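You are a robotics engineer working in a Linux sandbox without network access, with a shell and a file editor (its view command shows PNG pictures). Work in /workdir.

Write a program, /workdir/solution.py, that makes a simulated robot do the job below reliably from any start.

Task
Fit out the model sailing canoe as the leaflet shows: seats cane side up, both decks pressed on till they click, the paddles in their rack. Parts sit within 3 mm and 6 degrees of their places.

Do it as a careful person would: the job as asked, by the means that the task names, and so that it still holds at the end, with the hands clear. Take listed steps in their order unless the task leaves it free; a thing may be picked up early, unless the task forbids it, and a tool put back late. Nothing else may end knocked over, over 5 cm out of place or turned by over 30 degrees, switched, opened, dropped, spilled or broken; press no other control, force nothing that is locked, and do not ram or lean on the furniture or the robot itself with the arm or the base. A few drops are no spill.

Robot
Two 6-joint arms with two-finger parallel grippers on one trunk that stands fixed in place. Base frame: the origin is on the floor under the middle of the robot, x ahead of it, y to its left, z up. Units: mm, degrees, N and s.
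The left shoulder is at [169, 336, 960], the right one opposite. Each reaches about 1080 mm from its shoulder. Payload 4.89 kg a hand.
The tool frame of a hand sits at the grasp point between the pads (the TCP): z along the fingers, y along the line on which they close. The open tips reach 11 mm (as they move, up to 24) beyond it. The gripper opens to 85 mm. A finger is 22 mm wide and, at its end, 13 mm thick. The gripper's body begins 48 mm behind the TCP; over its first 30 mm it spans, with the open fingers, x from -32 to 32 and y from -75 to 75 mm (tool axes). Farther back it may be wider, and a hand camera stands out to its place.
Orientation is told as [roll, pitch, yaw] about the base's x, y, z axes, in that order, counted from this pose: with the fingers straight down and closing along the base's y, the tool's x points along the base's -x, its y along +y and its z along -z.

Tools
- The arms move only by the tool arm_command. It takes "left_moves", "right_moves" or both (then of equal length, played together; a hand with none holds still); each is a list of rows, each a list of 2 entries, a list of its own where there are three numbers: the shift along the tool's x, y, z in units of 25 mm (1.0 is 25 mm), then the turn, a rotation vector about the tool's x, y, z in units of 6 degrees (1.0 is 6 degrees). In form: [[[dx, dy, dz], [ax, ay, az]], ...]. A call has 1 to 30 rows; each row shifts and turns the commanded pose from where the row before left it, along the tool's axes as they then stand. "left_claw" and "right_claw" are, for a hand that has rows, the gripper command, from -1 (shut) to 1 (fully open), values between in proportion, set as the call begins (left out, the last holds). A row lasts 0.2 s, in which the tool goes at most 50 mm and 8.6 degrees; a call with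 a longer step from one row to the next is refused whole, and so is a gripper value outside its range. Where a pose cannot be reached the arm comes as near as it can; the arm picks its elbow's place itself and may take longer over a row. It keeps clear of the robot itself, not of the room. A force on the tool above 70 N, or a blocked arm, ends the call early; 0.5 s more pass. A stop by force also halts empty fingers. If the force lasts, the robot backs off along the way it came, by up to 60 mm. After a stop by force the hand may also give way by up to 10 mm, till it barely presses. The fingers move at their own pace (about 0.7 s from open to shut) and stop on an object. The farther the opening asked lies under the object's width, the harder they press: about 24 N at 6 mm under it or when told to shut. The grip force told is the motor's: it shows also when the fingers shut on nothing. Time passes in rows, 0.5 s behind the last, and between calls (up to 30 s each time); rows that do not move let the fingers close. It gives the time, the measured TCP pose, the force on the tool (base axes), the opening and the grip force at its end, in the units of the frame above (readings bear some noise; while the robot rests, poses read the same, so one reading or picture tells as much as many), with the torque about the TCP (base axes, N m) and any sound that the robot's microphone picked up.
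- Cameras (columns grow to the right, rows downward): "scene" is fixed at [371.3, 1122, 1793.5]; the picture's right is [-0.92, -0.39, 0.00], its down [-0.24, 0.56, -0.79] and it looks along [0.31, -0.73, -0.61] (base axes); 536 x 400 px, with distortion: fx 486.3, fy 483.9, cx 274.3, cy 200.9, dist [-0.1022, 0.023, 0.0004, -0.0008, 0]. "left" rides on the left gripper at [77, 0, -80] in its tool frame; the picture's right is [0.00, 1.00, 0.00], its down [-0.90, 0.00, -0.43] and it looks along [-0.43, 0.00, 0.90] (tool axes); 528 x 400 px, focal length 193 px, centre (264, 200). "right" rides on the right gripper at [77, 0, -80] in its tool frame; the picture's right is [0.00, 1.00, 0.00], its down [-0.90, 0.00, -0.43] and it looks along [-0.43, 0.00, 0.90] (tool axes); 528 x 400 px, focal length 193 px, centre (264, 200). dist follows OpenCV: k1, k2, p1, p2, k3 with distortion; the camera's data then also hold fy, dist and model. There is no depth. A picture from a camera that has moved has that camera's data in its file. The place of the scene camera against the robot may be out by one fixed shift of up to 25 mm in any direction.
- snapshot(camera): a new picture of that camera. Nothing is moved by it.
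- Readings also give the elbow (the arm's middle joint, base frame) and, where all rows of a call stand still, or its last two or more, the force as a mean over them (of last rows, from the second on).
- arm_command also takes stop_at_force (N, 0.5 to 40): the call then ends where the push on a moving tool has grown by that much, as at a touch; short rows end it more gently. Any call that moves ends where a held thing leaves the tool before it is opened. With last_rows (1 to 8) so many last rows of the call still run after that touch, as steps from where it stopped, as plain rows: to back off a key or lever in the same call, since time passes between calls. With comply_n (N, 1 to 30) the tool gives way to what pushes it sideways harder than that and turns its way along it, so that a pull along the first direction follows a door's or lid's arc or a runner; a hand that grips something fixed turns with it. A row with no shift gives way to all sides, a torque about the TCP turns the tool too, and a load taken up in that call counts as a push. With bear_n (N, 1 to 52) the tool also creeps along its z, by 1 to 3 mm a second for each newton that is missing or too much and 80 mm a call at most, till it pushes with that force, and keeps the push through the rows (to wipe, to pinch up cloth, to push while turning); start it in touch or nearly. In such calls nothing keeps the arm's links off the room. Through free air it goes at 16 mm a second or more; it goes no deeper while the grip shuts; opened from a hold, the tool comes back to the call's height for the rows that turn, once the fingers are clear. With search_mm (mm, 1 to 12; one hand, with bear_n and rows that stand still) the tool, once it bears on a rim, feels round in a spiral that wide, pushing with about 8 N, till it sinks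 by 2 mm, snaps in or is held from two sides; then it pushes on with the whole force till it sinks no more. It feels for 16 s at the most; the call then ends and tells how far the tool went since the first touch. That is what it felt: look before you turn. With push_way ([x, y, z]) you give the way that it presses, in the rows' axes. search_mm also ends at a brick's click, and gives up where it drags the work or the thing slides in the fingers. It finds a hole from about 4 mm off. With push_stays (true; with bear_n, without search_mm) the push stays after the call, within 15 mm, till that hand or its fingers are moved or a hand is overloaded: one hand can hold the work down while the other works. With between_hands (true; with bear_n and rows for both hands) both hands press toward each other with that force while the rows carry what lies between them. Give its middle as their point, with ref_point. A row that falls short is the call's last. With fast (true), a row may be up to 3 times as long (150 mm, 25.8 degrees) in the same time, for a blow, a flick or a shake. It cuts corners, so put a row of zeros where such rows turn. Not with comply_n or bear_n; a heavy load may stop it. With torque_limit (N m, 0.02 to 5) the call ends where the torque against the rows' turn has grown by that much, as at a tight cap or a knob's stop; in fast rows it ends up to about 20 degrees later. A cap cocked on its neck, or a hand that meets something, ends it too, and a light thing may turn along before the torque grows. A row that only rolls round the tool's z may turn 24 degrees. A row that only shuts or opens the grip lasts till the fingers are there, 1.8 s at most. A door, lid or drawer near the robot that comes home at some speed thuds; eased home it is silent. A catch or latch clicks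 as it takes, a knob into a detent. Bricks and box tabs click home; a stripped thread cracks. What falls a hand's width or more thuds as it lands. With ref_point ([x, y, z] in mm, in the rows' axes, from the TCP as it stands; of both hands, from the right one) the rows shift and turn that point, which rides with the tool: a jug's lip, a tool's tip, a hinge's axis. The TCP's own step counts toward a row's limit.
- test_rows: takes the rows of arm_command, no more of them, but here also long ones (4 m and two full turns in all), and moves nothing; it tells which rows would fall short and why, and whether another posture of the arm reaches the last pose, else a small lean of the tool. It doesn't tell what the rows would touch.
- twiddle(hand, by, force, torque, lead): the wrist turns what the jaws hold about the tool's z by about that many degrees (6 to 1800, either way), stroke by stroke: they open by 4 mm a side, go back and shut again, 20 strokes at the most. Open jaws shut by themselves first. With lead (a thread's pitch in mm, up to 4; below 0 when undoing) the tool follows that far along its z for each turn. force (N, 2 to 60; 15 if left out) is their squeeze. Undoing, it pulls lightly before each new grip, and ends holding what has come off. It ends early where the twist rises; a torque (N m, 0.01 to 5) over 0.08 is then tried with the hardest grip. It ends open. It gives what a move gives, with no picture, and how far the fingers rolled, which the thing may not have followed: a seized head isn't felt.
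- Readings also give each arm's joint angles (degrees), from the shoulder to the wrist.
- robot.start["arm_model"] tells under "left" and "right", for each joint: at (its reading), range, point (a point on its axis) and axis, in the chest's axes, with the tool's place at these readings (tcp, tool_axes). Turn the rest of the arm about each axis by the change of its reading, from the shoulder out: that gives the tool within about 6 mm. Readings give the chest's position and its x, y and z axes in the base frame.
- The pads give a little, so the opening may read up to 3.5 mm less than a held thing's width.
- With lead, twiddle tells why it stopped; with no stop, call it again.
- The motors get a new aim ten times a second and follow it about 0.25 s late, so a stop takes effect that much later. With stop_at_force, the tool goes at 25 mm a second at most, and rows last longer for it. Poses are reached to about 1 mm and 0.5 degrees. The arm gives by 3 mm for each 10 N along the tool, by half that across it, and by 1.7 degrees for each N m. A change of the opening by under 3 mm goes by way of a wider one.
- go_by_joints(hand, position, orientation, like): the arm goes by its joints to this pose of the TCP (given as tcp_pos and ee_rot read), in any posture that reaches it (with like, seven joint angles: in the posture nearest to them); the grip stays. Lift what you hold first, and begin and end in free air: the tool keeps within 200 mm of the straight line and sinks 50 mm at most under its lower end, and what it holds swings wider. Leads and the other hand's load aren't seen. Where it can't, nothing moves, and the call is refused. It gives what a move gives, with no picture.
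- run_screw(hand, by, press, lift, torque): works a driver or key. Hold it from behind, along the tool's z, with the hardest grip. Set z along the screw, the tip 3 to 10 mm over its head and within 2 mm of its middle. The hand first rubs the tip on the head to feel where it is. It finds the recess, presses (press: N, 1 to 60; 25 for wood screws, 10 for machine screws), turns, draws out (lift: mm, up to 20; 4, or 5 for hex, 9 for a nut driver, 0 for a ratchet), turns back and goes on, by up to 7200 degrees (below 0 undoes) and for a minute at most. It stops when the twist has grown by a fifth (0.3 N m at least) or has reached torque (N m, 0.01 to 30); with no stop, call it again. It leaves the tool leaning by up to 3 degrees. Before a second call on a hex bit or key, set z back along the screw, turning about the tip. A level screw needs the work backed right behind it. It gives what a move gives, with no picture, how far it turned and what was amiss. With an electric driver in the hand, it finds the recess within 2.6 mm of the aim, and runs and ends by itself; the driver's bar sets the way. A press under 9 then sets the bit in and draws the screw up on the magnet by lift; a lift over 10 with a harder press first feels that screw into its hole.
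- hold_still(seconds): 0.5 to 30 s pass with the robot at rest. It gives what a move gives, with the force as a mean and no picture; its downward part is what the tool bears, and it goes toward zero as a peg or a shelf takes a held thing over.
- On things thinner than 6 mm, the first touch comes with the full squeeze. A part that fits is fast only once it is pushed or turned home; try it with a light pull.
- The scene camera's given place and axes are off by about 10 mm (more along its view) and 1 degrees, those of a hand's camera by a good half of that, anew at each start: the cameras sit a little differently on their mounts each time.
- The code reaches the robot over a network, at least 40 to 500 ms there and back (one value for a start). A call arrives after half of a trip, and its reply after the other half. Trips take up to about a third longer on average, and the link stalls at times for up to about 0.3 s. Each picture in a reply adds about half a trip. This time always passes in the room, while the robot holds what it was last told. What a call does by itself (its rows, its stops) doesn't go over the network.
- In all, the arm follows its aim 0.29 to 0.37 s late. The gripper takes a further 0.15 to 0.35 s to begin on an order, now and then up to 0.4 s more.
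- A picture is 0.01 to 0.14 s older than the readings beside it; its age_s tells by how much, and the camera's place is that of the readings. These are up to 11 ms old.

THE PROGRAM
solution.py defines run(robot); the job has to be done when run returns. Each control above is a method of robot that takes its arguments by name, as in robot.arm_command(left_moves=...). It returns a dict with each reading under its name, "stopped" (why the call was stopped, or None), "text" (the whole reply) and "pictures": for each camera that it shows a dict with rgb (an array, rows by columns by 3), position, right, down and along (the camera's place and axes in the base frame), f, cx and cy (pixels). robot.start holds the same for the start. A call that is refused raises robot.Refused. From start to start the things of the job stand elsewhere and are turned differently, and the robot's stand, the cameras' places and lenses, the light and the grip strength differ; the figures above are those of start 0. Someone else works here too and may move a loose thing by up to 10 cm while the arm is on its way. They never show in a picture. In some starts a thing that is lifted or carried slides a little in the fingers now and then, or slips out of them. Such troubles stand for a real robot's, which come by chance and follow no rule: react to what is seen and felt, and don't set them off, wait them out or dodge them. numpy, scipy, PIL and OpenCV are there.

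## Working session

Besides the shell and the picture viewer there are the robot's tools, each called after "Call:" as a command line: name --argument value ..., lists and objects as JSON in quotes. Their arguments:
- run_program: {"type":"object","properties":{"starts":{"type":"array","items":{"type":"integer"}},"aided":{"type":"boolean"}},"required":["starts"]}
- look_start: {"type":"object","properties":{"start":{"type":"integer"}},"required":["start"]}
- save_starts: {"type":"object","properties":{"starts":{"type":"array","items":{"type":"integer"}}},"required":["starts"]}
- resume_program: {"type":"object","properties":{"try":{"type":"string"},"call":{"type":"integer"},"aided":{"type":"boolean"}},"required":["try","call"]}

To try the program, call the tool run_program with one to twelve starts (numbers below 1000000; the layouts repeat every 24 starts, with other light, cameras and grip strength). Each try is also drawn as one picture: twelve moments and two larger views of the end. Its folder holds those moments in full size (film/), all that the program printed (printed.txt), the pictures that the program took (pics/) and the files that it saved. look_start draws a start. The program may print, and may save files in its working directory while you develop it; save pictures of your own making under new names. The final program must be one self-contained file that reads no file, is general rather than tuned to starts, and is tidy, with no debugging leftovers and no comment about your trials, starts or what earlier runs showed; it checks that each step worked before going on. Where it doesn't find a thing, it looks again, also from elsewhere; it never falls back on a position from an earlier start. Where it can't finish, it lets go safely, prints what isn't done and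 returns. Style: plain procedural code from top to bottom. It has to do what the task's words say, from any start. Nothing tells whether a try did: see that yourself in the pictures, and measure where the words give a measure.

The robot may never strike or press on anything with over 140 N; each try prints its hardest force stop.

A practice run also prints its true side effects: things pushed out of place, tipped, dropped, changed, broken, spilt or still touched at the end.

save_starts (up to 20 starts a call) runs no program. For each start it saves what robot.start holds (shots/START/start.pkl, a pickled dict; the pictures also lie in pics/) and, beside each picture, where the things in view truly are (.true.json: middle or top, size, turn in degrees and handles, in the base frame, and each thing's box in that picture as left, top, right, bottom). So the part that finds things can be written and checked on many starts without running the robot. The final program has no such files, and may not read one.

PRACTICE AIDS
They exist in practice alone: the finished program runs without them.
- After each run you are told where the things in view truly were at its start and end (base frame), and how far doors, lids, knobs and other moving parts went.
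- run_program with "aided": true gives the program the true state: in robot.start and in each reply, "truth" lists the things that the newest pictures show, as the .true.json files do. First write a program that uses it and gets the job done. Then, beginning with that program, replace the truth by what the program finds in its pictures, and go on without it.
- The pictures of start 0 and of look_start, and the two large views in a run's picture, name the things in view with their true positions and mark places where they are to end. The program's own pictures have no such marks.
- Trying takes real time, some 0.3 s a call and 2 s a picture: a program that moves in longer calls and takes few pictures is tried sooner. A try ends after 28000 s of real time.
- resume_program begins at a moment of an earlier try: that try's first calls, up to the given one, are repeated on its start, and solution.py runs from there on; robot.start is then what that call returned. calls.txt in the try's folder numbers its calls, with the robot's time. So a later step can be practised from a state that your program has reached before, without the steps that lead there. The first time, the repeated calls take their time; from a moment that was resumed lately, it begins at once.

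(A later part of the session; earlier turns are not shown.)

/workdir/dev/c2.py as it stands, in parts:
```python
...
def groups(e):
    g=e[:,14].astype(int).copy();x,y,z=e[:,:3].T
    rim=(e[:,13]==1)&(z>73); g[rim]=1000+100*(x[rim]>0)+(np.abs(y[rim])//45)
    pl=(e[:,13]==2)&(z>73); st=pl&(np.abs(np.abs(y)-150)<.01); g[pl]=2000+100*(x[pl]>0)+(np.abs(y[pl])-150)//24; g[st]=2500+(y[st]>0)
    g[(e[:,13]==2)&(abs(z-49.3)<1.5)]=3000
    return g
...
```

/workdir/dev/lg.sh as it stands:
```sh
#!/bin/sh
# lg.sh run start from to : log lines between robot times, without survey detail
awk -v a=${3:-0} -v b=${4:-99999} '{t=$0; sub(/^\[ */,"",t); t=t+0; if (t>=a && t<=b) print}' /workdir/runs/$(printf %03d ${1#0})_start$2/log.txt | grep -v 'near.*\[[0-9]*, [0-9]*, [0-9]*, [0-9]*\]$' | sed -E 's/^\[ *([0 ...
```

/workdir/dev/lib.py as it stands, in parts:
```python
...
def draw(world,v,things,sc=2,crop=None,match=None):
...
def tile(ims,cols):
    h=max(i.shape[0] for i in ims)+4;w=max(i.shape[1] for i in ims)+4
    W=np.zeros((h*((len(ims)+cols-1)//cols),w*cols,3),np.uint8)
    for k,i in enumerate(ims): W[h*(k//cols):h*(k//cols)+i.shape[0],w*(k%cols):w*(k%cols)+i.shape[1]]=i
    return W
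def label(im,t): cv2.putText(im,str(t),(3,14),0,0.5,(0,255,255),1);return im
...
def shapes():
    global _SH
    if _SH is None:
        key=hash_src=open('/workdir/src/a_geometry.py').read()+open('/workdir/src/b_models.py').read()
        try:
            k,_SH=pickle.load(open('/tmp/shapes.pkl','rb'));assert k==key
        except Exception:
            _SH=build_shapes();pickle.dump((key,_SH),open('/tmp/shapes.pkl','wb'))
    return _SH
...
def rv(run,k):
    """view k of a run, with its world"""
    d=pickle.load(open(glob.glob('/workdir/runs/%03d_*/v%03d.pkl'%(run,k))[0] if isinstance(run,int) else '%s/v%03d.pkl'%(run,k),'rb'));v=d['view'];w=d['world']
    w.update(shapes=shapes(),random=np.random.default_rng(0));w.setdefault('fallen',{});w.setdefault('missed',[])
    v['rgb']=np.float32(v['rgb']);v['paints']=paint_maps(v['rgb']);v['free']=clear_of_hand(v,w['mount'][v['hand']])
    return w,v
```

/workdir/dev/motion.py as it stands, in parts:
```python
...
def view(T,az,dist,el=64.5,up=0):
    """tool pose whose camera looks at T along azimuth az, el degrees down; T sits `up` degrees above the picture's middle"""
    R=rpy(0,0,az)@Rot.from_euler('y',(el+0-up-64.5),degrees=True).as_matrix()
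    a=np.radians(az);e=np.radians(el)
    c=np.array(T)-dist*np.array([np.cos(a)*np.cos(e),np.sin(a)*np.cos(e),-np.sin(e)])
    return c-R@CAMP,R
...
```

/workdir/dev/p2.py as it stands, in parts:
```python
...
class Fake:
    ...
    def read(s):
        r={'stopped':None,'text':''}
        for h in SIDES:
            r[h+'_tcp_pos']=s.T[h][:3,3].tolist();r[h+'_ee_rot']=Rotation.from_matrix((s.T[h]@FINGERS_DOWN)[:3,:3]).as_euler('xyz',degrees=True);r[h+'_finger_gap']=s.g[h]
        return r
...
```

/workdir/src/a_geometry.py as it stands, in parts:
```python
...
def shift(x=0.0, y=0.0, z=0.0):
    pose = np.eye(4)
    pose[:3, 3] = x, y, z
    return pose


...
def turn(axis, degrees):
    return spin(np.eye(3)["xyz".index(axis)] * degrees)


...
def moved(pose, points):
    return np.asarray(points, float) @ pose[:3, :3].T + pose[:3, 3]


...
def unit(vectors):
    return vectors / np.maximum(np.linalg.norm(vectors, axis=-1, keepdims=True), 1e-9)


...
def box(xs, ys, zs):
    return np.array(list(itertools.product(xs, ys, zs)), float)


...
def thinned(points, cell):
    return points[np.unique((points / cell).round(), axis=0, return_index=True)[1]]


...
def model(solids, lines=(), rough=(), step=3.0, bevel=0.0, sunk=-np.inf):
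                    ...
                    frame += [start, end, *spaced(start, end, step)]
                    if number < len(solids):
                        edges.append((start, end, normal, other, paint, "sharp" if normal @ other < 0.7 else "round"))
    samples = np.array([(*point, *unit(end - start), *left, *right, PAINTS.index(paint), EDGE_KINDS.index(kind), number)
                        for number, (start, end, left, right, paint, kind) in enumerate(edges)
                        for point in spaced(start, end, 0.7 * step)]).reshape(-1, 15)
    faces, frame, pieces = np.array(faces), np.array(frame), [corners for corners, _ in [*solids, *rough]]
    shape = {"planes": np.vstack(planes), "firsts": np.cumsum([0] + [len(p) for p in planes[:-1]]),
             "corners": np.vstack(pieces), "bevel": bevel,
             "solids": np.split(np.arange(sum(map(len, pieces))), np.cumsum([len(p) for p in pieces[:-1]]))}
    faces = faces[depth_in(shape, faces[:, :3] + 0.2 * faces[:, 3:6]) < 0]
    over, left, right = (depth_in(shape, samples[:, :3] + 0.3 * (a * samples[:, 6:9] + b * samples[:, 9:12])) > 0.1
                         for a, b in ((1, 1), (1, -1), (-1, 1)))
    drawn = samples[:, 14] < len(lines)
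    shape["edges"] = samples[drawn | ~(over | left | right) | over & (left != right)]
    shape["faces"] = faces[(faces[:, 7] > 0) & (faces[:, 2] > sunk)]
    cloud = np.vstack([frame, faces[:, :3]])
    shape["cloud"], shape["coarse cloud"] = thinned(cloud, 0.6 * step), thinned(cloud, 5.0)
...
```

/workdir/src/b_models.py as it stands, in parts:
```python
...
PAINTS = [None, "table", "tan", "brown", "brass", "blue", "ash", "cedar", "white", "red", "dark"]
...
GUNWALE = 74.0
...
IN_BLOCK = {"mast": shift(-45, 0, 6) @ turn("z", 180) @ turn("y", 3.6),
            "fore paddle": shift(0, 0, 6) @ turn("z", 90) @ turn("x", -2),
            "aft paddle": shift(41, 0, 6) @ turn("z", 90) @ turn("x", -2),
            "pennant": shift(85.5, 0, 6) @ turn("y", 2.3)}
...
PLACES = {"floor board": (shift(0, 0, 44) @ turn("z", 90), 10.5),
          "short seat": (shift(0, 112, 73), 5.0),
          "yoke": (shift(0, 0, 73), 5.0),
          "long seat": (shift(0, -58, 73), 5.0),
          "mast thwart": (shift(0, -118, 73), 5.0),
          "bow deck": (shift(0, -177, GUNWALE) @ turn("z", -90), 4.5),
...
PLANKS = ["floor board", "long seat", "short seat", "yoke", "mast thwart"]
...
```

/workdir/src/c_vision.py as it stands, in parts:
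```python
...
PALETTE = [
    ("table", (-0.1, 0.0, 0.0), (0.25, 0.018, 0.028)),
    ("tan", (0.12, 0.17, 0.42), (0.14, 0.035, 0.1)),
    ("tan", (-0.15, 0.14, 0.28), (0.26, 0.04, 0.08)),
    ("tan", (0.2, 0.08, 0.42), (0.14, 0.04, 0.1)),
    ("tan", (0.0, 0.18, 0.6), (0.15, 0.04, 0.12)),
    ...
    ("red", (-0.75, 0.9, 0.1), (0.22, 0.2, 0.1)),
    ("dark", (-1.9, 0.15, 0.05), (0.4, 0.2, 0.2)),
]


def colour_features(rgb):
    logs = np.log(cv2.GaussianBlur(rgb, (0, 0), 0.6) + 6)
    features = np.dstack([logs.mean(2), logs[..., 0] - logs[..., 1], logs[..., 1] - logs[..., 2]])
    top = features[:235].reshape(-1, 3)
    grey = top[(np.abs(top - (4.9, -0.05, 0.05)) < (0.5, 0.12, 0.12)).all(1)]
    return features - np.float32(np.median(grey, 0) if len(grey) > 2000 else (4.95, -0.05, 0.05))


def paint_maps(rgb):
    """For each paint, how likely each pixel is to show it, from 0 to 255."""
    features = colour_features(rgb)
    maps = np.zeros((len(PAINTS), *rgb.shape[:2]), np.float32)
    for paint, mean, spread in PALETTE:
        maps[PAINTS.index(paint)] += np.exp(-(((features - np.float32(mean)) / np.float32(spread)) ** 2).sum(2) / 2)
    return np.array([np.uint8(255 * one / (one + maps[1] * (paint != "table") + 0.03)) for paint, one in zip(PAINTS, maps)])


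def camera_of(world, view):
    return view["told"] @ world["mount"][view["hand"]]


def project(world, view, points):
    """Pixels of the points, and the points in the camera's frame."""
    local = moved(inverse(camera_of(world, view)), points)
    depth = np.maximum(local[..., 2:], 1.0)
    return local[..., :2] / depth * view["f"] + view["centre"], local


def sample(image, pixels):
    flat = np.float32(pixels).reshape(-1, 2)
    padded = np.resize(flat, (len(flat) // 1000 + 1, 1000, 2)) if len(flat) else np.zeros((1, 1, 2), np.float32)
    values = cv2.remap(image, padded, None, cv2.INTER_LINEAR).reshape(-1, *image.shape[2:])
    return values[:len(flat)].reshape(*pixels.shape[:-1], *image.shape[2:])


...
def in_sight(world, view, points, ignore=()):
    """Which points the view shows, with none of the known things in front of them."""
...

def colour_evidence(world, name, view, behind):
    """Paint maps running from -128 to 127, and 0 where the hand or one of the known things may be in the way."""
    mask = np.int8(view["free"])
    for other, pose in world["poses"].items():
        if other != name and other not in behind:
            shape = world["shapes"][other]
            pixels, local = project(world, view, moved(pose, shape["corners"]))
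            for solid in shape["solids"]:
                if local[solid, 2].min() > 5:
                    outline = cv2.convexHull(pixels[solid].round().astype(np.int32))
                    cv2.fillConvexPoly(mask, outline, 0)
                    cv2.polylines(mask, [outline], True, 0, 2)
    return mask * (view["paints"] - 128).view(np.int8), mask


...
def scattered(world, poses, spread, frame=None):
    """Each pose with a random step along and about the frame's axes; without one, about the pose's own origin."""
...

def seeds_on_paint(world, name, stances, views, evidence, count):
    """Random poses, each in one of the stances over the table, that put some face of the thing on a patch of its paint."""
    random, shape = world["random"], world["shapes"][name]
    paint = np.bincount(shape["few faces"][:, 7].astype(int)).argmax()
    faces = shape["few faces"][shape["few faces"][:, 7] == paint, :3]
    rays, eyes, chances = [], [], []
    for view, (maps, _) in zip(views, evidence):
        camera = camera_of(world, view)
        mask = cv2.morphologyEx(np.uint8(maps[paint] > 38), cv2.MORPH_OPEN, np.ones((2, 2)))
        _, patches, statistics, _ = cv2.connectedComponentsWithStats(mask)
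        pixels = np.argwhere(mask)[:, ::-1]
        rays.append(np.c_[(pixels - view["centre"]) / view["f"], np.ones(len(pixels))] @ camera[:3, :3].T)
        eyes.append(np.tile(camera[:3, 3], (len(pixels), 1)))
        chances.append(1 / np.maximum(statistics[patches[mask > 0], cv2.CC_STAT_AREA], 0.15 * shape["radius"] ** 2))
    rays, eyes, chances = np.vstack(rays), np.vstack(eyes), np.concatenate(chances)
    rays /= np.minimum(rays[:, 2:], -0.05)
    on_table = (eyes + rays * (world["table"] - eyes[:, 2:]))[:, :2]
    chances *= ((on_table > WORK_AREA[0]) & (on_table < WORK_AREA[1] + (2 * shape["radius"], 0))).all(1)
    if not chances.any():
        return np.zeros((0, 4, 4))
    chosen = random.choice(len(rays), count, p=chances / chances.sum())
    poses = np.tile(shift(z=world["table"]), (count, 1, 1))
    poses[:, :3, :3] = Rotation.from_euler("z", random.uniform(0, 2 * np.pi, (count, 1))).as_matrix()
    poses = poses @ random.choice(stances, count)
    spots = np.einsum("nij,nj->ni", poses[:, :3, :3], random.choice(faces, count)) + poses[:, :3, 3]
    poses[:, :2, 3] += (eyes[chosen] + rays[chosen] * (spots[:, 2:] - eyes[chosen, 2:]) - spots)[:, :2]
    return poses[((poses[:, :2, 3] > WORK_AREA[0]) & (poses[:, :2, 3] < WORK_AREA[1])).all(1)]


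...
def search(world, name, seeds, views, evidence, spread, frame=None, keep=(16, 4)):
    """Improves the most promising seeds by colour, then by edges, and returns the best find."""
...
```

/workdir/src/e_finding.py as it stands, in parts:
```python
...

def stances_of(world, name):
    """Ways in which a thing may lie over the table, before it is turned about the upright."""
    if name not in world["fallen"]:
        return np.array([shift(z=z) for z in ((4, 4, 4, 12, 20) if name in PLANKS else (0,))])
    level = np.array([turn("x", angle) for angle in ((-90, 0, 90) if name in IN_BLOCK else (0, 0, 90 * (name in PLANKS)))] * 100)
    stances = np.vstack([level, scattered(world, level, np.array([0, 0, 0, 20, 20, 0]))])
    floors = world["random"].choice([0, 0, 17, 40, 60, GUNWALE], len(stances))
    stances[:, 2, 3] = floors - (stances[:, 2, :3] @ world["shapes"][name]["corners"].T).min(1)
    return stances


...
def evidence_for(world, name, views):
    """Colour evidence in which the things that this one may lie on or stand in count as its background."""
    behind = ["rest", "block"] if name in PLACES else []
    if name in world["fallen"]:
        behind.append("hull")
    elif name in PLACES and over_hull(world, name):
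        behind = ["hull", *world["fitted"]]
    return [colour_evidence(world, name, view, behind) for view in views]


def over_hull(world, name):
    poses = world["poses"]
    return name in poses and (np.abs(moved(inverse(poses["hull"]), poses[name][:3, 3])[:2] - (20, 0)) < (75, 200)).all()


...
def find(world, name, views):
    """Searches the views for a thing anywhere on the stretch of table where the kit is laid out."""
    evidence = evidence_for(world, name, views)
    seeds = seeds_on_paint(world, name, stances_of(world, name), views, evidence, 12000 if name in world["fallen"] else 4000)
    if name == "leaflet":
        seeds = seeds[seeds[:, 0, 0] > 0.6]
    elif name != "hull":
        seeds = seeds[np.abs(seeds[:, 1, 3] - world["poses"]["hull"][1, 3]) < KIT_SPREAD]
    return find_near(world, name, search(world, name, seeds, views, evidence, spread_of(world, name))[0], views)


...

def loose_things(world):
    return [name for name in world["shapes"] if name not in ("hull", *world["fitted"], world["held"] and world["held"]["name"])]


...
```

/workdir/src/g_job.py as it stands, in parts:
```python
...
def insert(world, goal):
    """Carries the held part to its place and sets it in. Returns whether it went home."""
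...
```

View /tmp/a.png

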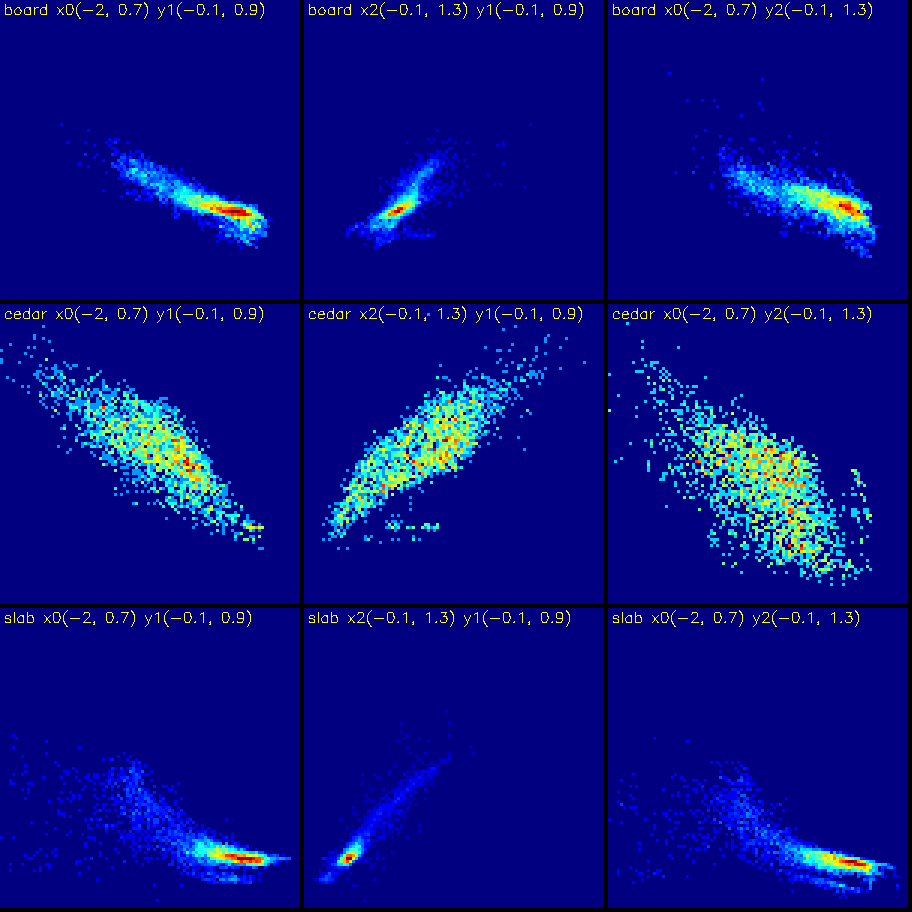

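```bash
cd /workdir && python3 - <<'E'
def sub(p,*pairs):
    s=open(p).read()
    for a,b in pairs:
        assert s.count(a)==1,(p,s.count(a),a)
        s=s.replace(a,b)
    open(p,'w').write(s)
open('/workdir/dev/ed.py','w').write('''def sub(p,*pairs):
    p='/workdir/src/'+p if '/' not in p else p
    s=open(p).read()
    for a,b in pairs:
        assert s.count(a)==1,(p,s.count(a),a)
        s=s.replace(a,b)
    open(p,'w').write(s)
''')
sub('src/a_geometry.py',
('''             "corners": np.vstack(pieces), "bevel": bevel,
''','''             "corners": np.vstack(pieces), "bevel": bevel, "paints": [PAINTS.index(paint) for _, paint in [*solids, *rough]],
'''))
sub('src/c_vision.py',
('''def paint_maps(rgb):
    """For each paint, how likely each pixel is to show it, from 0 to 255."""
    features = colour_features(rgb)
    maps = np.zeros((len(PAINTS), *rgb.shape[:2]), np.float32)
    for paint, mean, spread in PALETTE:
        maps[PAINTS.index(paint)] += np.exp(-(((features - np.float32(mean)) / np.float32(spread)) ** 2).sum(2) / 2)
    return np.array([np.uint8(255 * one / (one + maps[1] * (paint != "table") + 0.03)) for paint, one in zip(PAINTS, maps)])
''','''def paint_maps(rgb, backdrop=None):
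    """For each paint, how likely each pixel is to show it rather than the table or the backdrop's paint, from 0 to 255."""
    features = colour_features(rgb)
    maps = np.zeros((len(PAINTS), *rgb.shape[:2]), np.float32)
    for paint, mean, spread in PALETTE:
        maps[PAINTS.index(paint)] += np.exp(-(((features - np.float32(mean)) / np.float32(spread)) ** 2).sum(2) / 2)
    behind = maps[PAINTS.index("table")]
    if backdrop is not None:
        # In the hull's shade, all that is light looks like ash.
        light = [PAINTS.index("tan"), PAINTS.index("white")]
        maps[light] = np.maximum(maps[light], maps[PAINTS.index("ash")] * (backdrop > 0))
        behind = behind + np.max([one * cv2.dilate(np.uint8(backdrop == index), np.ones((5, 5))) for index, one in enumerate(maps)], 0)
    return np.uint8(255 * maps / (maps + behind + 0.03))
'''),
('''def colour_evidence(world, name, view, behind):
    """Paint maps running from -128 to 127, and 0 where the hand or one of the known things may be in the way."""
    mask = np.int8(view["free"])
    for other, pose in world["poses"].items():
        if other != name and other not in behind:
            shape = world["shapes"][other]
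            pixels, local = project(world, view, moved(pose, shape["corners"]))
            for solid in shape["solids"]:
                if local[solid, 2].min() > 5:
                    outline = cv2.convexHull(pixels[solid].round().astype(np.int32))
                    cv2.fillConvexPoly(mask, outline, 0)
                    cv2.polylines(mask, [outline], True, 0, 2)
    return mask * (view["paints"] - 128).view(np.int8), mask
''','''def silhouettes(world, view, names):
    """The outline in the view and the paint of each solid of those things, the lowest first."""
    found = []
    for name in names:
        shape = world["shapes"][name]
        corners = moved(world["poses"][name], shape["corners"])
        pixels, local = project(world, view, corners)
        found += [(corners[solid, 2].mean(), cv2.convexHull(pixels[solid].round().astype(np.int32)), paint)
                  for solid, paint in zip(shape["solids"], shape["paints"]) if local[solid, 2].min() > 5]
    return [one[1:] for one in sorted(found, key=lambda one: one[0])]


def colour_evidence(world, name, view, behind):
    """Paint maps running from -128 to 127, and 0 where the hand or one of the known things may be in the way.

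    A fallen part may lie anywhere, so for it a paint counts only where the things behind don't explain it.
    """
    mask, paints, others = np.int8(view["free"]), view["paints"], [other for other in world["poses"] if other != name]
    for outline, _ in silhouettes(world, view, [other for other in others if other not in behind]):
        cv2.fillConvexPoly(mask, outline, 0)
        cv2.polylines(mask, [outline], True, 0, 2)
    if name in world["fallen"]:
        backdrop = np.zeros(mask.shape, np.uint8)
        for outline, paint in silhouettes(world, view, [other for other in others if other in behind]):
            cv2.fillConvexPoly(backdrop, outline, paint)
        paints = paint_maps(view["rgb"], backdrop)
    return mask * (paints - 128).view(np.int8), mask
'''))
sub('src/e_finding.py',
('''    behind = ["rest", "block"] if name in PLACES else []
    if name in world["fallen"]:
        behind.append("hull")
    elif name in PLACES and over_hull(world, name):
''','''    behind = ["rest", "block"] if name in PLACES else []
    if name in world["fallen"]:
        behind += ["hull", *world["fitted"]]
    elif name in PLACES and over_hull(world, name):
'''))
E
cd dev; export OMP_NUM_THREADS=1 OPENBLAS_NUM_THREADS=1; cat > g1.py <<'E'
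# g1.py run start name worldk k... : search for a fallen part in dumped views
from lib import *
d='/workdir/runs/%03d_start%s'%(int(sys.argv[1]),sys.argv[2]);n=sys.argv[3];w,_=rv(d,int(sys.argv[4]))
V=[rv(d,int(k))[1] for k in sys.argv[5:]];w['poses'].pop(n,None);w['held']=None;w['fallen'].setdefault(n,np.eye(4))
for s in range(int(os.environ.get('K',3))):
    w['random']=np.random.default_rng(s);t=time.time();f=find(w,n,V)
    print(moved(f[0],w['shapes'][n]['middle']),f[0][2,:3],'met %.2f col %.2f  %.0fs'%(*f[1:],time.time()-t))
E_=evidence_for(w,n,V);p=np.bincount(w['shapes'][n]['few faces'][:,7].astype(int)).argmax()
ims=[draw(w,v,{n:f[0]},1,None) for v in V[:3]]+[cv2.cvtColor(np.uint8(e[0][p].astype(int)+128),cv2.COLOR_GRAY2BGR) for e in E_[:3]]
cv2.imwrite('/tmp/a.png',tile(ims,3))
E
python3 g1.py 22 84 'long seat' 68 66 67 68 58 59 60 61 62 63 64 65
```

```text
[1202.63  400.51  744.2 ] [-0.01 -0.01  1.  ] met 0.47 col 0.40  13s
[1197.03  392.17  752.72] [-0.01  1.   -0.01] met 0.48 col 0.36  13s
[1156.2   392.91  752.78] [ 0.01  0.93 -0.36] met 0.49 col 0.38  13s
```

View /tmp/a.png

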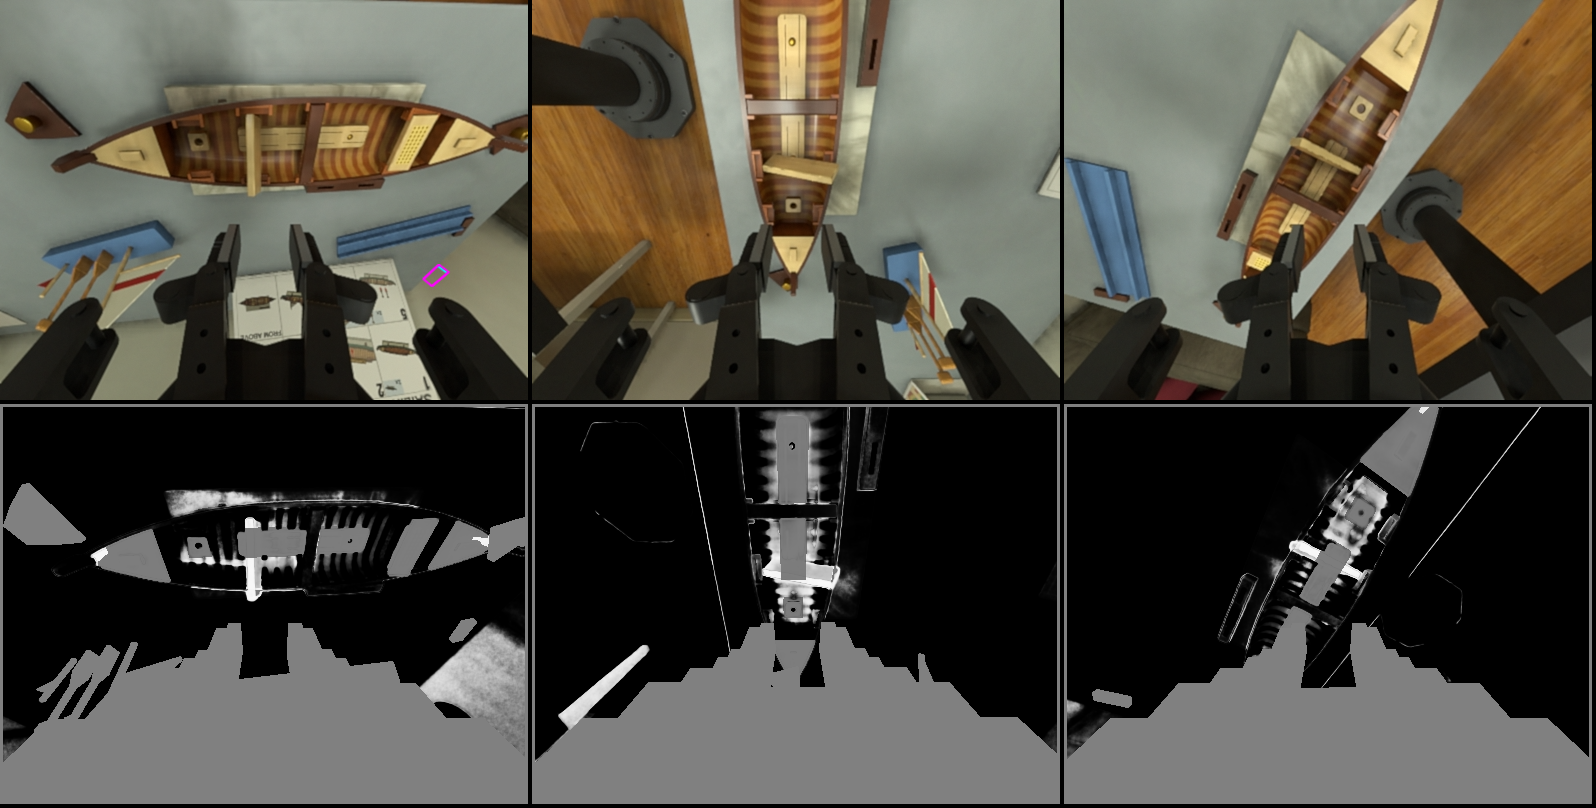

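```bash
cd /workdir && python3 - <<'E'
import sys;sys.path.insert(0,'dev')
from ed import sub
sub('c_vision.py',
('''    ("dark", (-1.9, 0.15, 0.05), (0.4, 0.2, 0.2)),
]
''','''    ("dark", (-1.9, 0.15, 0.05), (0.4, 0.2, 0.2)),
]
# Whatever is light takes on the hull's colour in its shade.
SHADED = [(paint, (-0.4, 0.27, 0.4), (0.25, 0.035, 0.06)) for paint in ("tan", "white")]
'''),
('''    for paint, mean, spread in PALETTE:
''','''    for paint, mean, spread in PALETTE + SHADED * (backdrop is not None):
'''),
('''        # In the hull's shade, all that is light looks like ash.
        light = [PAINTS.index("tan"), PAINTS.index("white")]
        maps[light] = np.maximum(maps[light], maps[PAINTS.index("ash")] * (backdrop > 0))
''',''),
('''def seeds_on_paint(world, name, stances, views, evidence, count):
    """Random poses, each in one of the stances over the table, that put some face of the thing on a patch of its paint."""
    random, shape = world["random"], world["shapes"][name]
    paint = np.bincount(shape["few faces"][:, 7].astype(int)).argmax()
    faces = shape["few faces"][shape["few faces"][:, 7] == paint, :3]
    rays, eyes, chances = [], [], []
''','''def main_paint(shape):
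    """The paint that covers most of a shape, and points on its faces of that paint."""
    paint = np.bincount(shape["few faces"][:, 7].astype(int)).argmax()
    return paint, shape["few faces"][shape["few faces"][:, 7] == paint, :3]


def seeds_in_space(world, name, views, evidence, count=20000):
    """Poses of any kind, near where a part has fallen, that put some face of it on a spot that the views show in its paint."""
    random, shape = world["random"], world["shapes"][name]
    paint, faces = main_paint(shape)
    spots = np.r_[moved(world["fallen"][name], shape["middle"])[:2], world["table"]] + np.c_[
        random.normal(0, 50 + shape["radius"] / 2, (400000, 2)), np.abs(random.normal(0, 70, 400000))]
    votes = sum(sample(np.float32(maps[paint]), project(world, view, spots)[0]) for view, (maps, _) in zip(views, evidence))
    spots = thinned(spots[np.argsort(-votes)[:300]], 5.0)
    poses = np.tile(np.eye(4), (count, 1, 1))
    poses[:, :3, :3] = Rotation.from_quat(random.normal(size=(count, 4))).as_matrix()
    poses[:, :3, 3] = random.choice(spots, count) - np.einsum("nij,nj->ni", poses[:, :3, :3], random.choice(faces, count))
    return poses[poses[:, 2, 3] + (poses[:, 2, :3] @ shape["corners"].T).min(1) > world["table"] - 8]


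def seeds_on_paint(world, name, stances, views, evidence, count=4000):
    """Random poses, each in one of the stances over the table, that put some face of the thing on a patch of its paint."""
    random, shape = world["random"], world["shapes"][name]
    paint, faces = main_paint(shape)
    rays, eyes, chances = [], [], []
'''))
sub('e_finding.py',
('''def stances_of(world, name):
    """Ways in which a thing may lie over the table, before it is turned about the upright."""
    if name not in world["fallen"]:
        return np.array([shift(z=z) for z in ((4, 4, 4, 12, 20) if name in PLANKS else (0,))])
    level = np.array([turn("x", angle) for angle in ((-90, 0, 90) if name in IN_BLOCK else (0, 0, 90 * (name in PLANKS)))] * 100)
    stances = np.vstack([level, scattered(world, level, np.array([0, 0, 0, 20, 20, 0]))])
    floors = world["random"].choice([0, 0, 17, 40, 60, GUNWALE], len(stances))
    stances[:, 2, 3] = floors - (stances[:, 2, :3] @ world["shapes"][name]["corners"].T).min(1)
    return stances
''','''def stances_of(world, name):
    """Ways in which a thing may lie over the table, before it is turned about the upright."""
    if name in IN_BLOCK:
        return np.array([shift(z=3) @ turn("x", angle) for angle in (-90, 90)])
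    return np.array([shift(z=z) for z in ((4, 4, 4, 12, 20) if name in PLANKS else (0,))])
'''),
('''    seeds = seeds_on_paint(world, name, stances_of(world, name), views, evidence, 12000 if name in world["fallen"] else 4000)
    if name == "leaflet":
''','''    seeds = seeds_on_paint(world, name, stances_of(world, name), views, evidence)
    if name in world["fallen"]:
        seeds = np.vstack([seeds[np.linalg.norm(seeds[:, :2, 3] - world["fallen"][name][:2, 3], axis=1) < 300],
                           seeds_in_space(world, name, views, evidence)])
    elif name == "leaflet":
'''))
E
cd dev; export OMP_NUM_THREADS=1 OPENBLAS_NUM_THREADS=1; python3 g1.py 22 84 'long seat' 68 66 67 68 58 59 60 61 62 63 64 65; grep -E 'DROP' ../runs/021_start51/log.txt;  grep -E -A4 'DROP' ../runs/021_start51/log.txt | cut -c1-150
```

```text
[ 705.45 -149.29  814.01] [-0.43  0.84  0.32] met 0.78 col 0.51  17s
[ 705.46 -149.29  814.01] [-0.43  0.84  0.32] met 0.78 col 0.51  18s
[ 705.46 -149.29  814.  ] [ 0.43  0.84 -0.32] met 0.78 col 0.49  16s
[ 549  760 p82] ** DROPPED long seat [721.7 -97.  848.7]
[ 549  760 p82] ** DROPPED long seat [721.7 -97.  848.7]
[ 549  760 p82] ** insert failed
[ 579  797 p90] hull True (array([697.8, -40.3, 740.9]), np.float64(-0.04)) [array([ 4.9, -5. , -7. , -0.6,  0.3,  0.2]), array([ 4.9,  4.1,  4.6,  0.
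[ 579  800 p90] near rest [909.8 280.  740.8] hd -92 tilt 0 moved 0.5/0.1 met 0.84 col 0.70 [82, 83, 84, 85]
[ 579  803 p90] near block [905.6 308.5 737.9] hd 88 tilt 1 moved 8.3/179.5 met 0.62 col 0.40 [82, 83, 84, 85]
```

View /tmp/a.png

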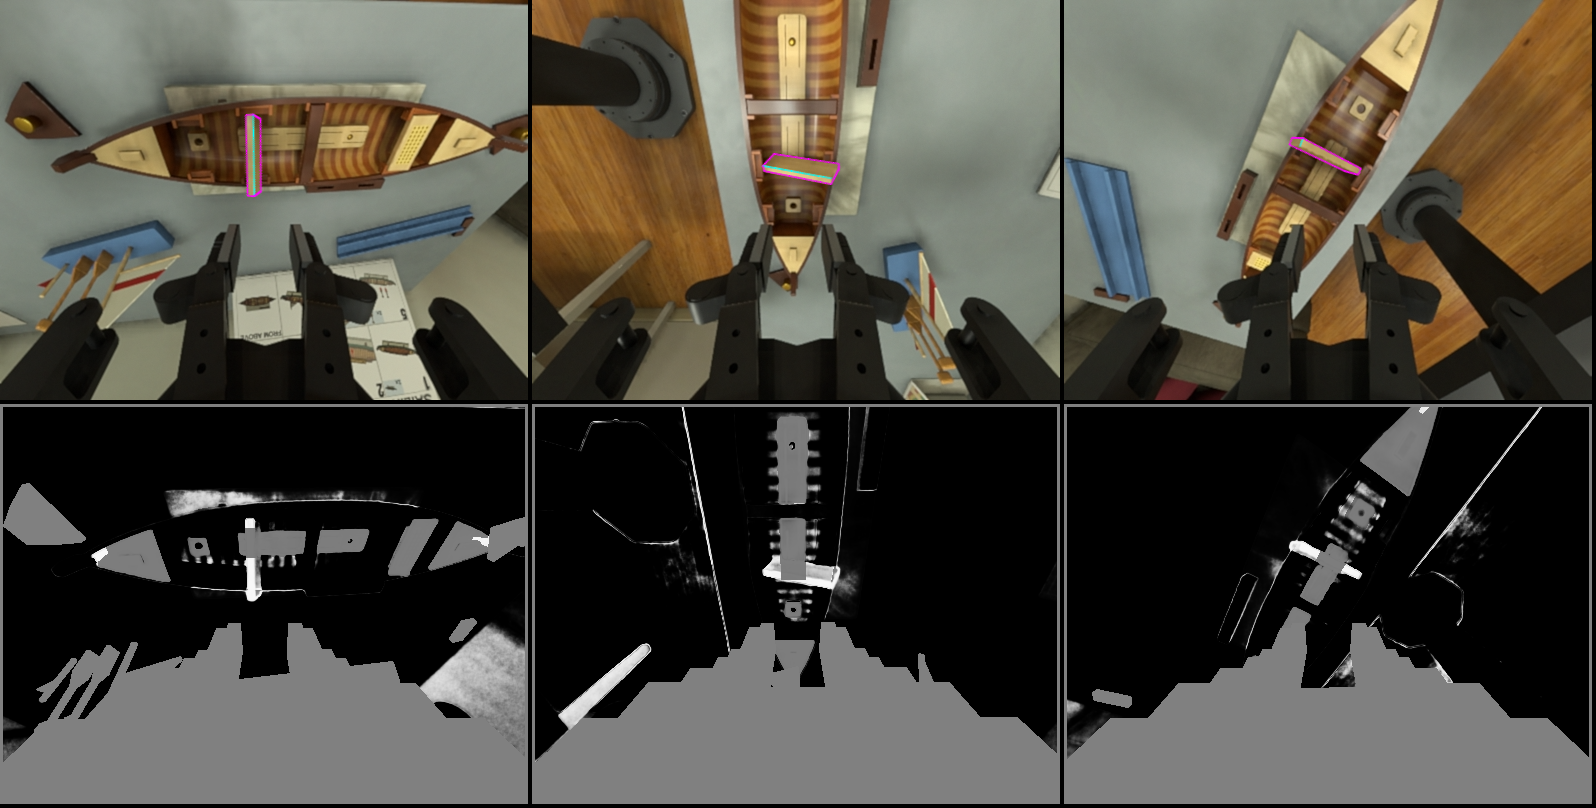

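```bash
cd /workdir/dev; export OMP_NUM_THREADS=1 OPENBLAS_NUM_THREADS=1; sed -i "s/w\['fallen'\].setdefault(n,np.eye(4))/w['fallen'].setdefault(n,shift(*map(float,os.environ.get('AT','0 0 0').split())))/" g1.py; AT="700 -97 830" python3 g1.py 21 51 'long seat' 81 89 85 86 82 83 84 87 88; python3 - <<'E'
from lib import *
ims=[]
for r,k,n in (('022_start84',67,None),('022_start84',70,None),('022_start84',71,None),('022_start84',61,None),('022_start84',52,'long seat'),('022_start84',53,'long seat'),('022_start84',27,'short seat'),('022_start84',28,'short seat')):
    w,v=rv('/workdir/runs/'+r,k);c=project(w,v,w['poses'][n][:3,3] if n else np.array([705.5,-149.3,814]))[0]
    im=draw(w,v,{},3,None);ims.append(label(cv2.getRectSubPix(im,(360,360),(float(c[0]*3),float(c[1]*3))),k))
cv2.imwrite('/tmp/b.png',tile(ims,4))
E
```

```text
[698.25 -98.17 814.42] [-0. -0. -1.] met 0.76 col 0.49  14s
[698.26 -98.32 814.25] [-0.  0.  1.] met 0.77 col 0.51  11s
[698.28 -98.3  814.25] [-0.  0.  1.] met 0.77 col 0.52  11s
```

View /tmp/a.png

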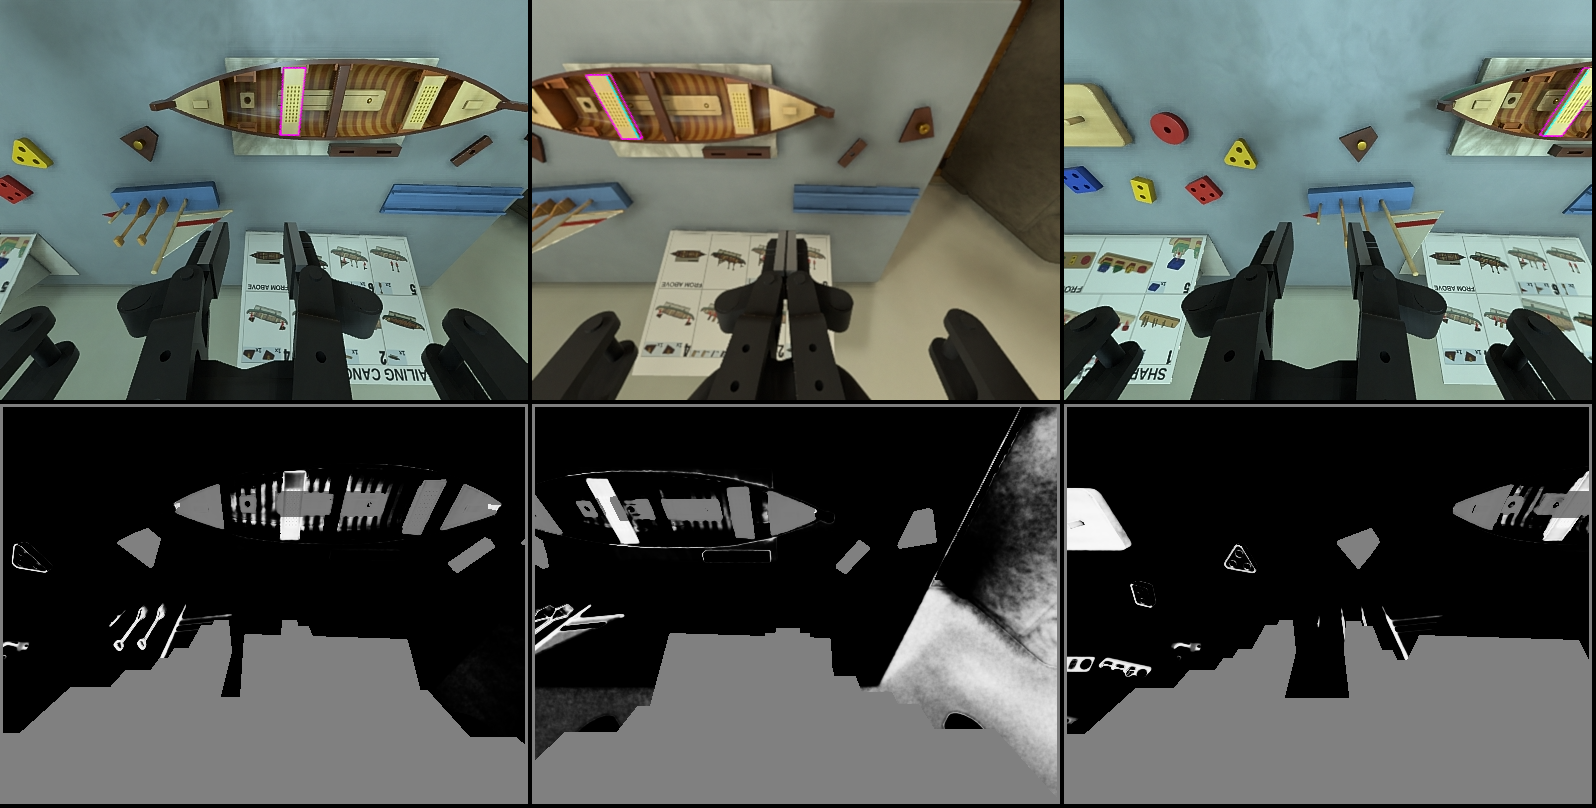

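View /tmp/b.png

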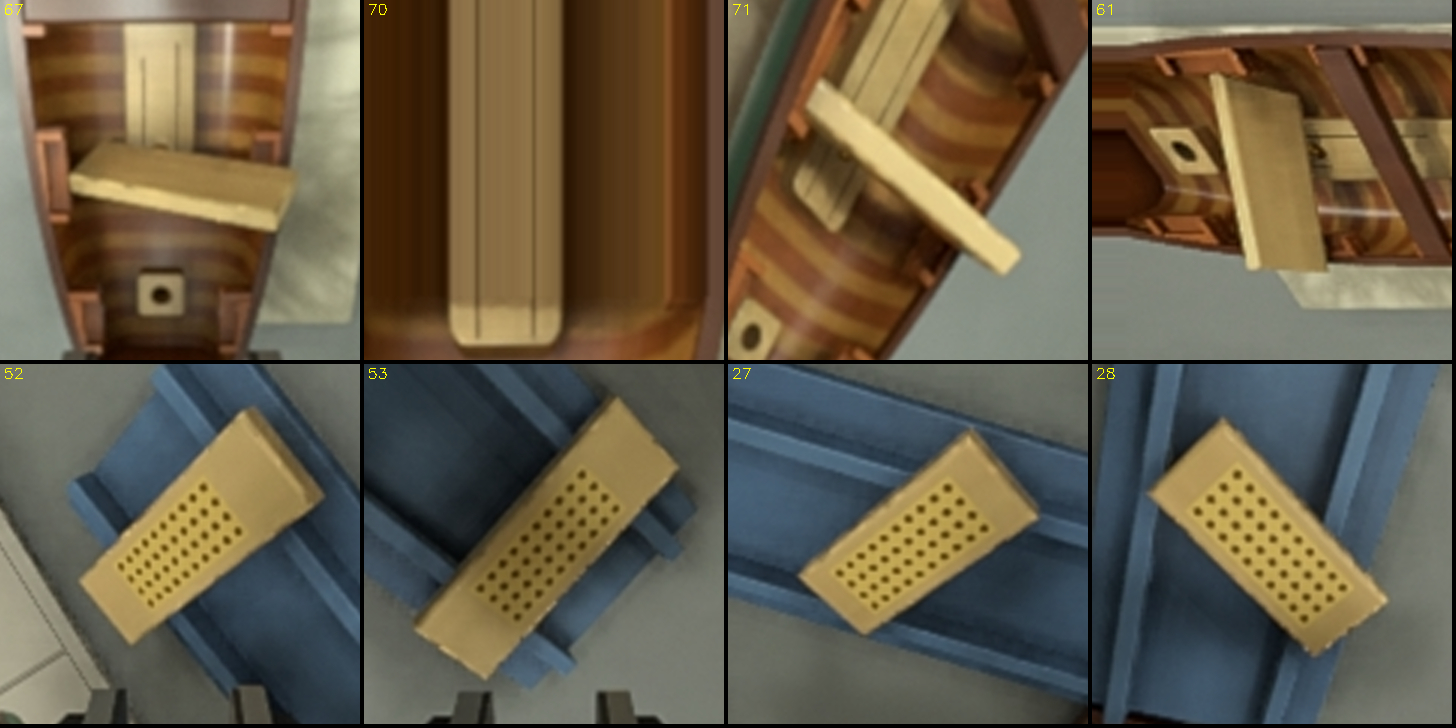

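```bash
cd /workdir && python3 - <<'E'
import sys;sys.path.insert(0,'dev')
from ed import sub
sub('e_finding.py',
('''def loose_things(world):
''','''def speckle(world, name, pose, views):
    """How speckled the middle of a plank's upper face is at that pose, in the view that shows it best; None if none does."""
    spots, values = moved(pose, box(range(-18, 19), range(-6, 7), [4])), []
    for view in views:
        seen = in_sight(world, view, spots, [name])
        if seen.mean() > 0.4 and unit(camera_of(world, view)[:3, 3] - pose[:3, 3]) @ pose[:3, 2] > 0.45:
            light = np.log(view["rgb"].sum(2) + 10)
            values.append(np.median(np.abs(sample(light - cv2.GaussianBlur(light, (0, 0), 2), project(world, view, spots[seen])[0]))))
    return max(values, default=None)


def loose_things(world):
'''))
E
cd dev; export OMP_NUM_THREADS=1 OPENBLAS_NUM_THREADS=1; python3 - <<'E'
from lib import *
import re
out=[];pl=[]
for d in sorted(glob.glob('/workdir/runs/02[012]_*')):
    for l in open(d+'/log.txt'):
        m=re.search(r'p(\d+)\] near (\w+ seat|floor board) .*\[(\d+), (\d+), (\d+)\]$',l)
        if m:
            try: w,_=rv(d,int(m[1]))
            except Exception: continue
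            if m[2] not in w['poses'] or w['fallen']: continue
            V=[rv(d,int(k))[1] for k in m.groups()[2:]]
            x=[speckle(w,m[2],w['poses'][m[2]],[v]) for v in V];x=[round(float(a),3) for a in x if a is not None]
            (out if 'seat' in m[2] else pl).append((max(x,default=-1),x,d[-11:],m[2]))
for o in sorted(out)[:8]:print(o)
print(len(out),np.median([o[0] for o in out]));print([o[0] for o in sorted(pl)])
d='/workdir/runs/022_start84';w,_=rv(d,68);w['poses'].pop('long seat',None);V=[rv(d,k)[1] for k in (66,67,68,58,59,60,61,62,63,64,65)]
T=find(w,'long seat',V)[0]
for P in (T,T@turn('x',180)): print(P[:3,2],[speckle(w,'long seat',P,[v]) for v in V])
E
```

```text
(0.004, [0.004, 0.004, 0.003], '021_start71', 'short seat')
(0.055, [0.053, 0.055, 0.046], '022_start42', 'long seat')
(0.055, [0.055, 0.037, 0.034], '022_start42', 'short seat')
(0.071, [0.068, 0.071, 0.059], '021_start48', 'long seat')
(0.075, [0.056, 0.075, 0.06], '021_start48', 'short seat')
(0.091, [0.091, 0.089, 0.088], '022_start45', 'long seat')
(0.096, [0.093, 0.086, 0.096], '022_start45', 'short seat')
(0.097, [0.097, 0.096, 0.096], '021_start51', 'short seat')
43 0.128
[0.014, 0.016, 0.016, 0.017, 0.017, 0.017, 0.017, 0.017, 0.017, 0.018, 0.019, 0.019, 0.021, 0.022, 0.022, 0.023, 0.027, 0.03, 0.03, 0.031, 0.031, 0.032, 0.035, 0.037, 0.037, 0.041, 0.047]
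[-0.12  0.94  0.32] [None, np.float32(0.008936213), None, None, None, None, np.float32(0.00794971), None, None, None, None]
[ 0.12 -0.94 -0.32] [None, None, None, None, None, None, None, None, None, None, None]
```

```bash
cd /workdir/dev; export OMP_NUM_THREADS=1 OPENBLAS_NUM_THREADS=1; W=150 ./lg.sh 21 71 | grep -E 'short seat|DROP|\*\*'; python3 - <<'E'
from lib import *
import re
d='/workdir/runs/021_start71';ims=[]
for l in open(d+'/log.txt'):
    m=re.search(r'p(\d+)\] (near|seated) (short seat) .*\[([\d, ]+)\]$',l)
    if m and len(m[4].split(','))<4:
        w,_=rv(d,int(m[1]))
        for k in m[4].split(','):
            v=rv(d,int(k))[1];c=project(w,v,w['poses']['short seat'][:3,3])[0]
            im=draw(w,v,{},2,None);ims.append(label(cv2.getRectSubPix(im,(260,260),(float(c[0]*2),float(c[1]*2))),k))
cv2.imwrite('/tmp/b.png',tile(ims,6))
E
```

```text
219 p30] near short seat [901. 404.1 744.5] hd -164 tilt 0 moved 1.0/0.2 met 0.79 col 0.91 [27, 28, 29]
219 p30] plan short seat ('left', 'cost 4.0 w 26 open 38', ([880.9, 398.3, 769.4, 6.5, -22.9, 16.4]), 'to', ([676.6, 71.8, 838.5, -0. , -24. , -0.1]))
238 p33] take short seat gap 25.9
242 p33] ** travel failed left [675.2 72. 864.7] [823. 307.6 888.1]
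242 p33] ** insert failed
242 p33] ** DROPPED short seat [823. 307.6 888.1]
320 p44] near short seat [862.2 332.1 744.6] hd 102 tilt 0 moved 0.6/0.7 met 0.74 col 0.92 [41, 42, 43]
320 p44] plan short seat ('left', 'cost 1.1 w 26 open 38', ([860.6, 339.7, 767.4, -11.9, -2.6, 102.2]), 'to', ([705.3, 71.8, 836.5, 0. , 12. , -0.1]))
343 p47] take short seat gap 26.3
362 p50] ** not home share 0.95/433
394 p53] ** not home share 0.95/423
426 p58] seated short seat [ 0. -0.3 0.2 0. -0.3 0. ] met 0.77 col 0.83 [56, 57]
426 p58] ===== short seat
1116 p151] seated short seat [ 0. -0.4 0.4 -0. -0.7 -0.4] met 0.71 col 0.57 [149, 150]Traceback (most recent call last):
  File "<stdin>", line 7, in <module>
  File "/workdir/dev/lib.py", line 80, in rv
    d=pickle.load(open(glob.glob('/workdir/runs/%03d_*/v%03d.pkl'%(run,k))[0] if isinstance(run,int) else '%s/v%03d.pkl'%(run,k),'rb'));v=d['view'];w=d['world']
                  ~~~~^^^^^^^^^^^^^^^^^^^^^^^^^^^^^^^^^^^^^^^^^^^^^^^^^^^^^^^^^^^^^^^^^^^^^^^^^^^^^^^^^^^^^^^^^^^^^^^^^^^^^^^^^^^^^^^^
FileNotFoundError: [Errno 2] No such file or directory: '/workdir/runs/021_start71/v151.pkl'
```

View /tmp/b.png

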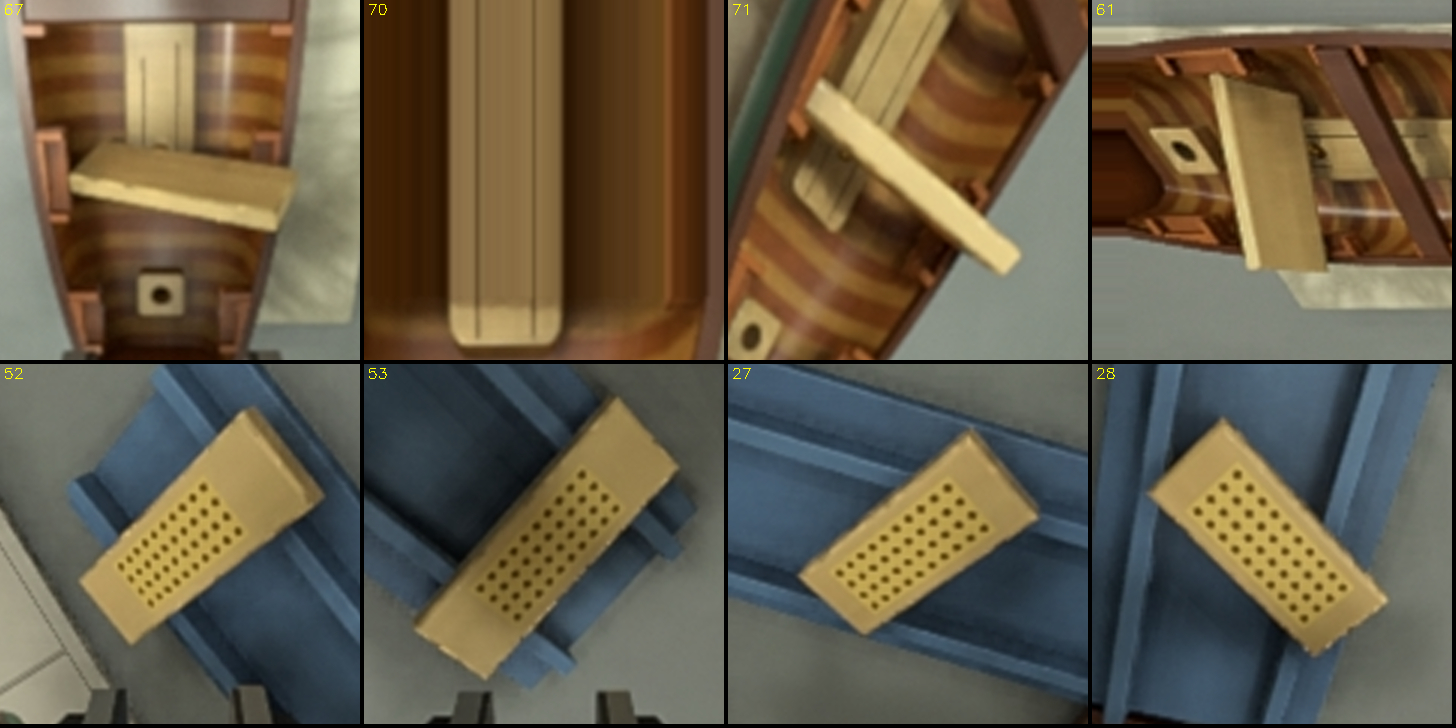

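```bash
cd /workdir/dev; export OMP_NUM_THREADS=1 OPENBLAS_NUM_THREADS=1; python3 - <<'E'
from lib import *
d='/workdir/runs/021_start71';ims=[]
for k,j in ((27,30),(41,44),(42,44),(56,58)):
    w,_=rv(d,j);v=rv(d,k)[1];c=project(w,v,w['poses']['short seat'][:3,3])[0]
    im=draw(w,v,{},2,None);ims.append(label(cv2.getRectSubPix(im,(260,260),(float(c[0]*2),float(c[1]*2))),k))
cv2.imwrite('/tmp/b.png',tile(ims,4))
E
```

```text
(no output)
```

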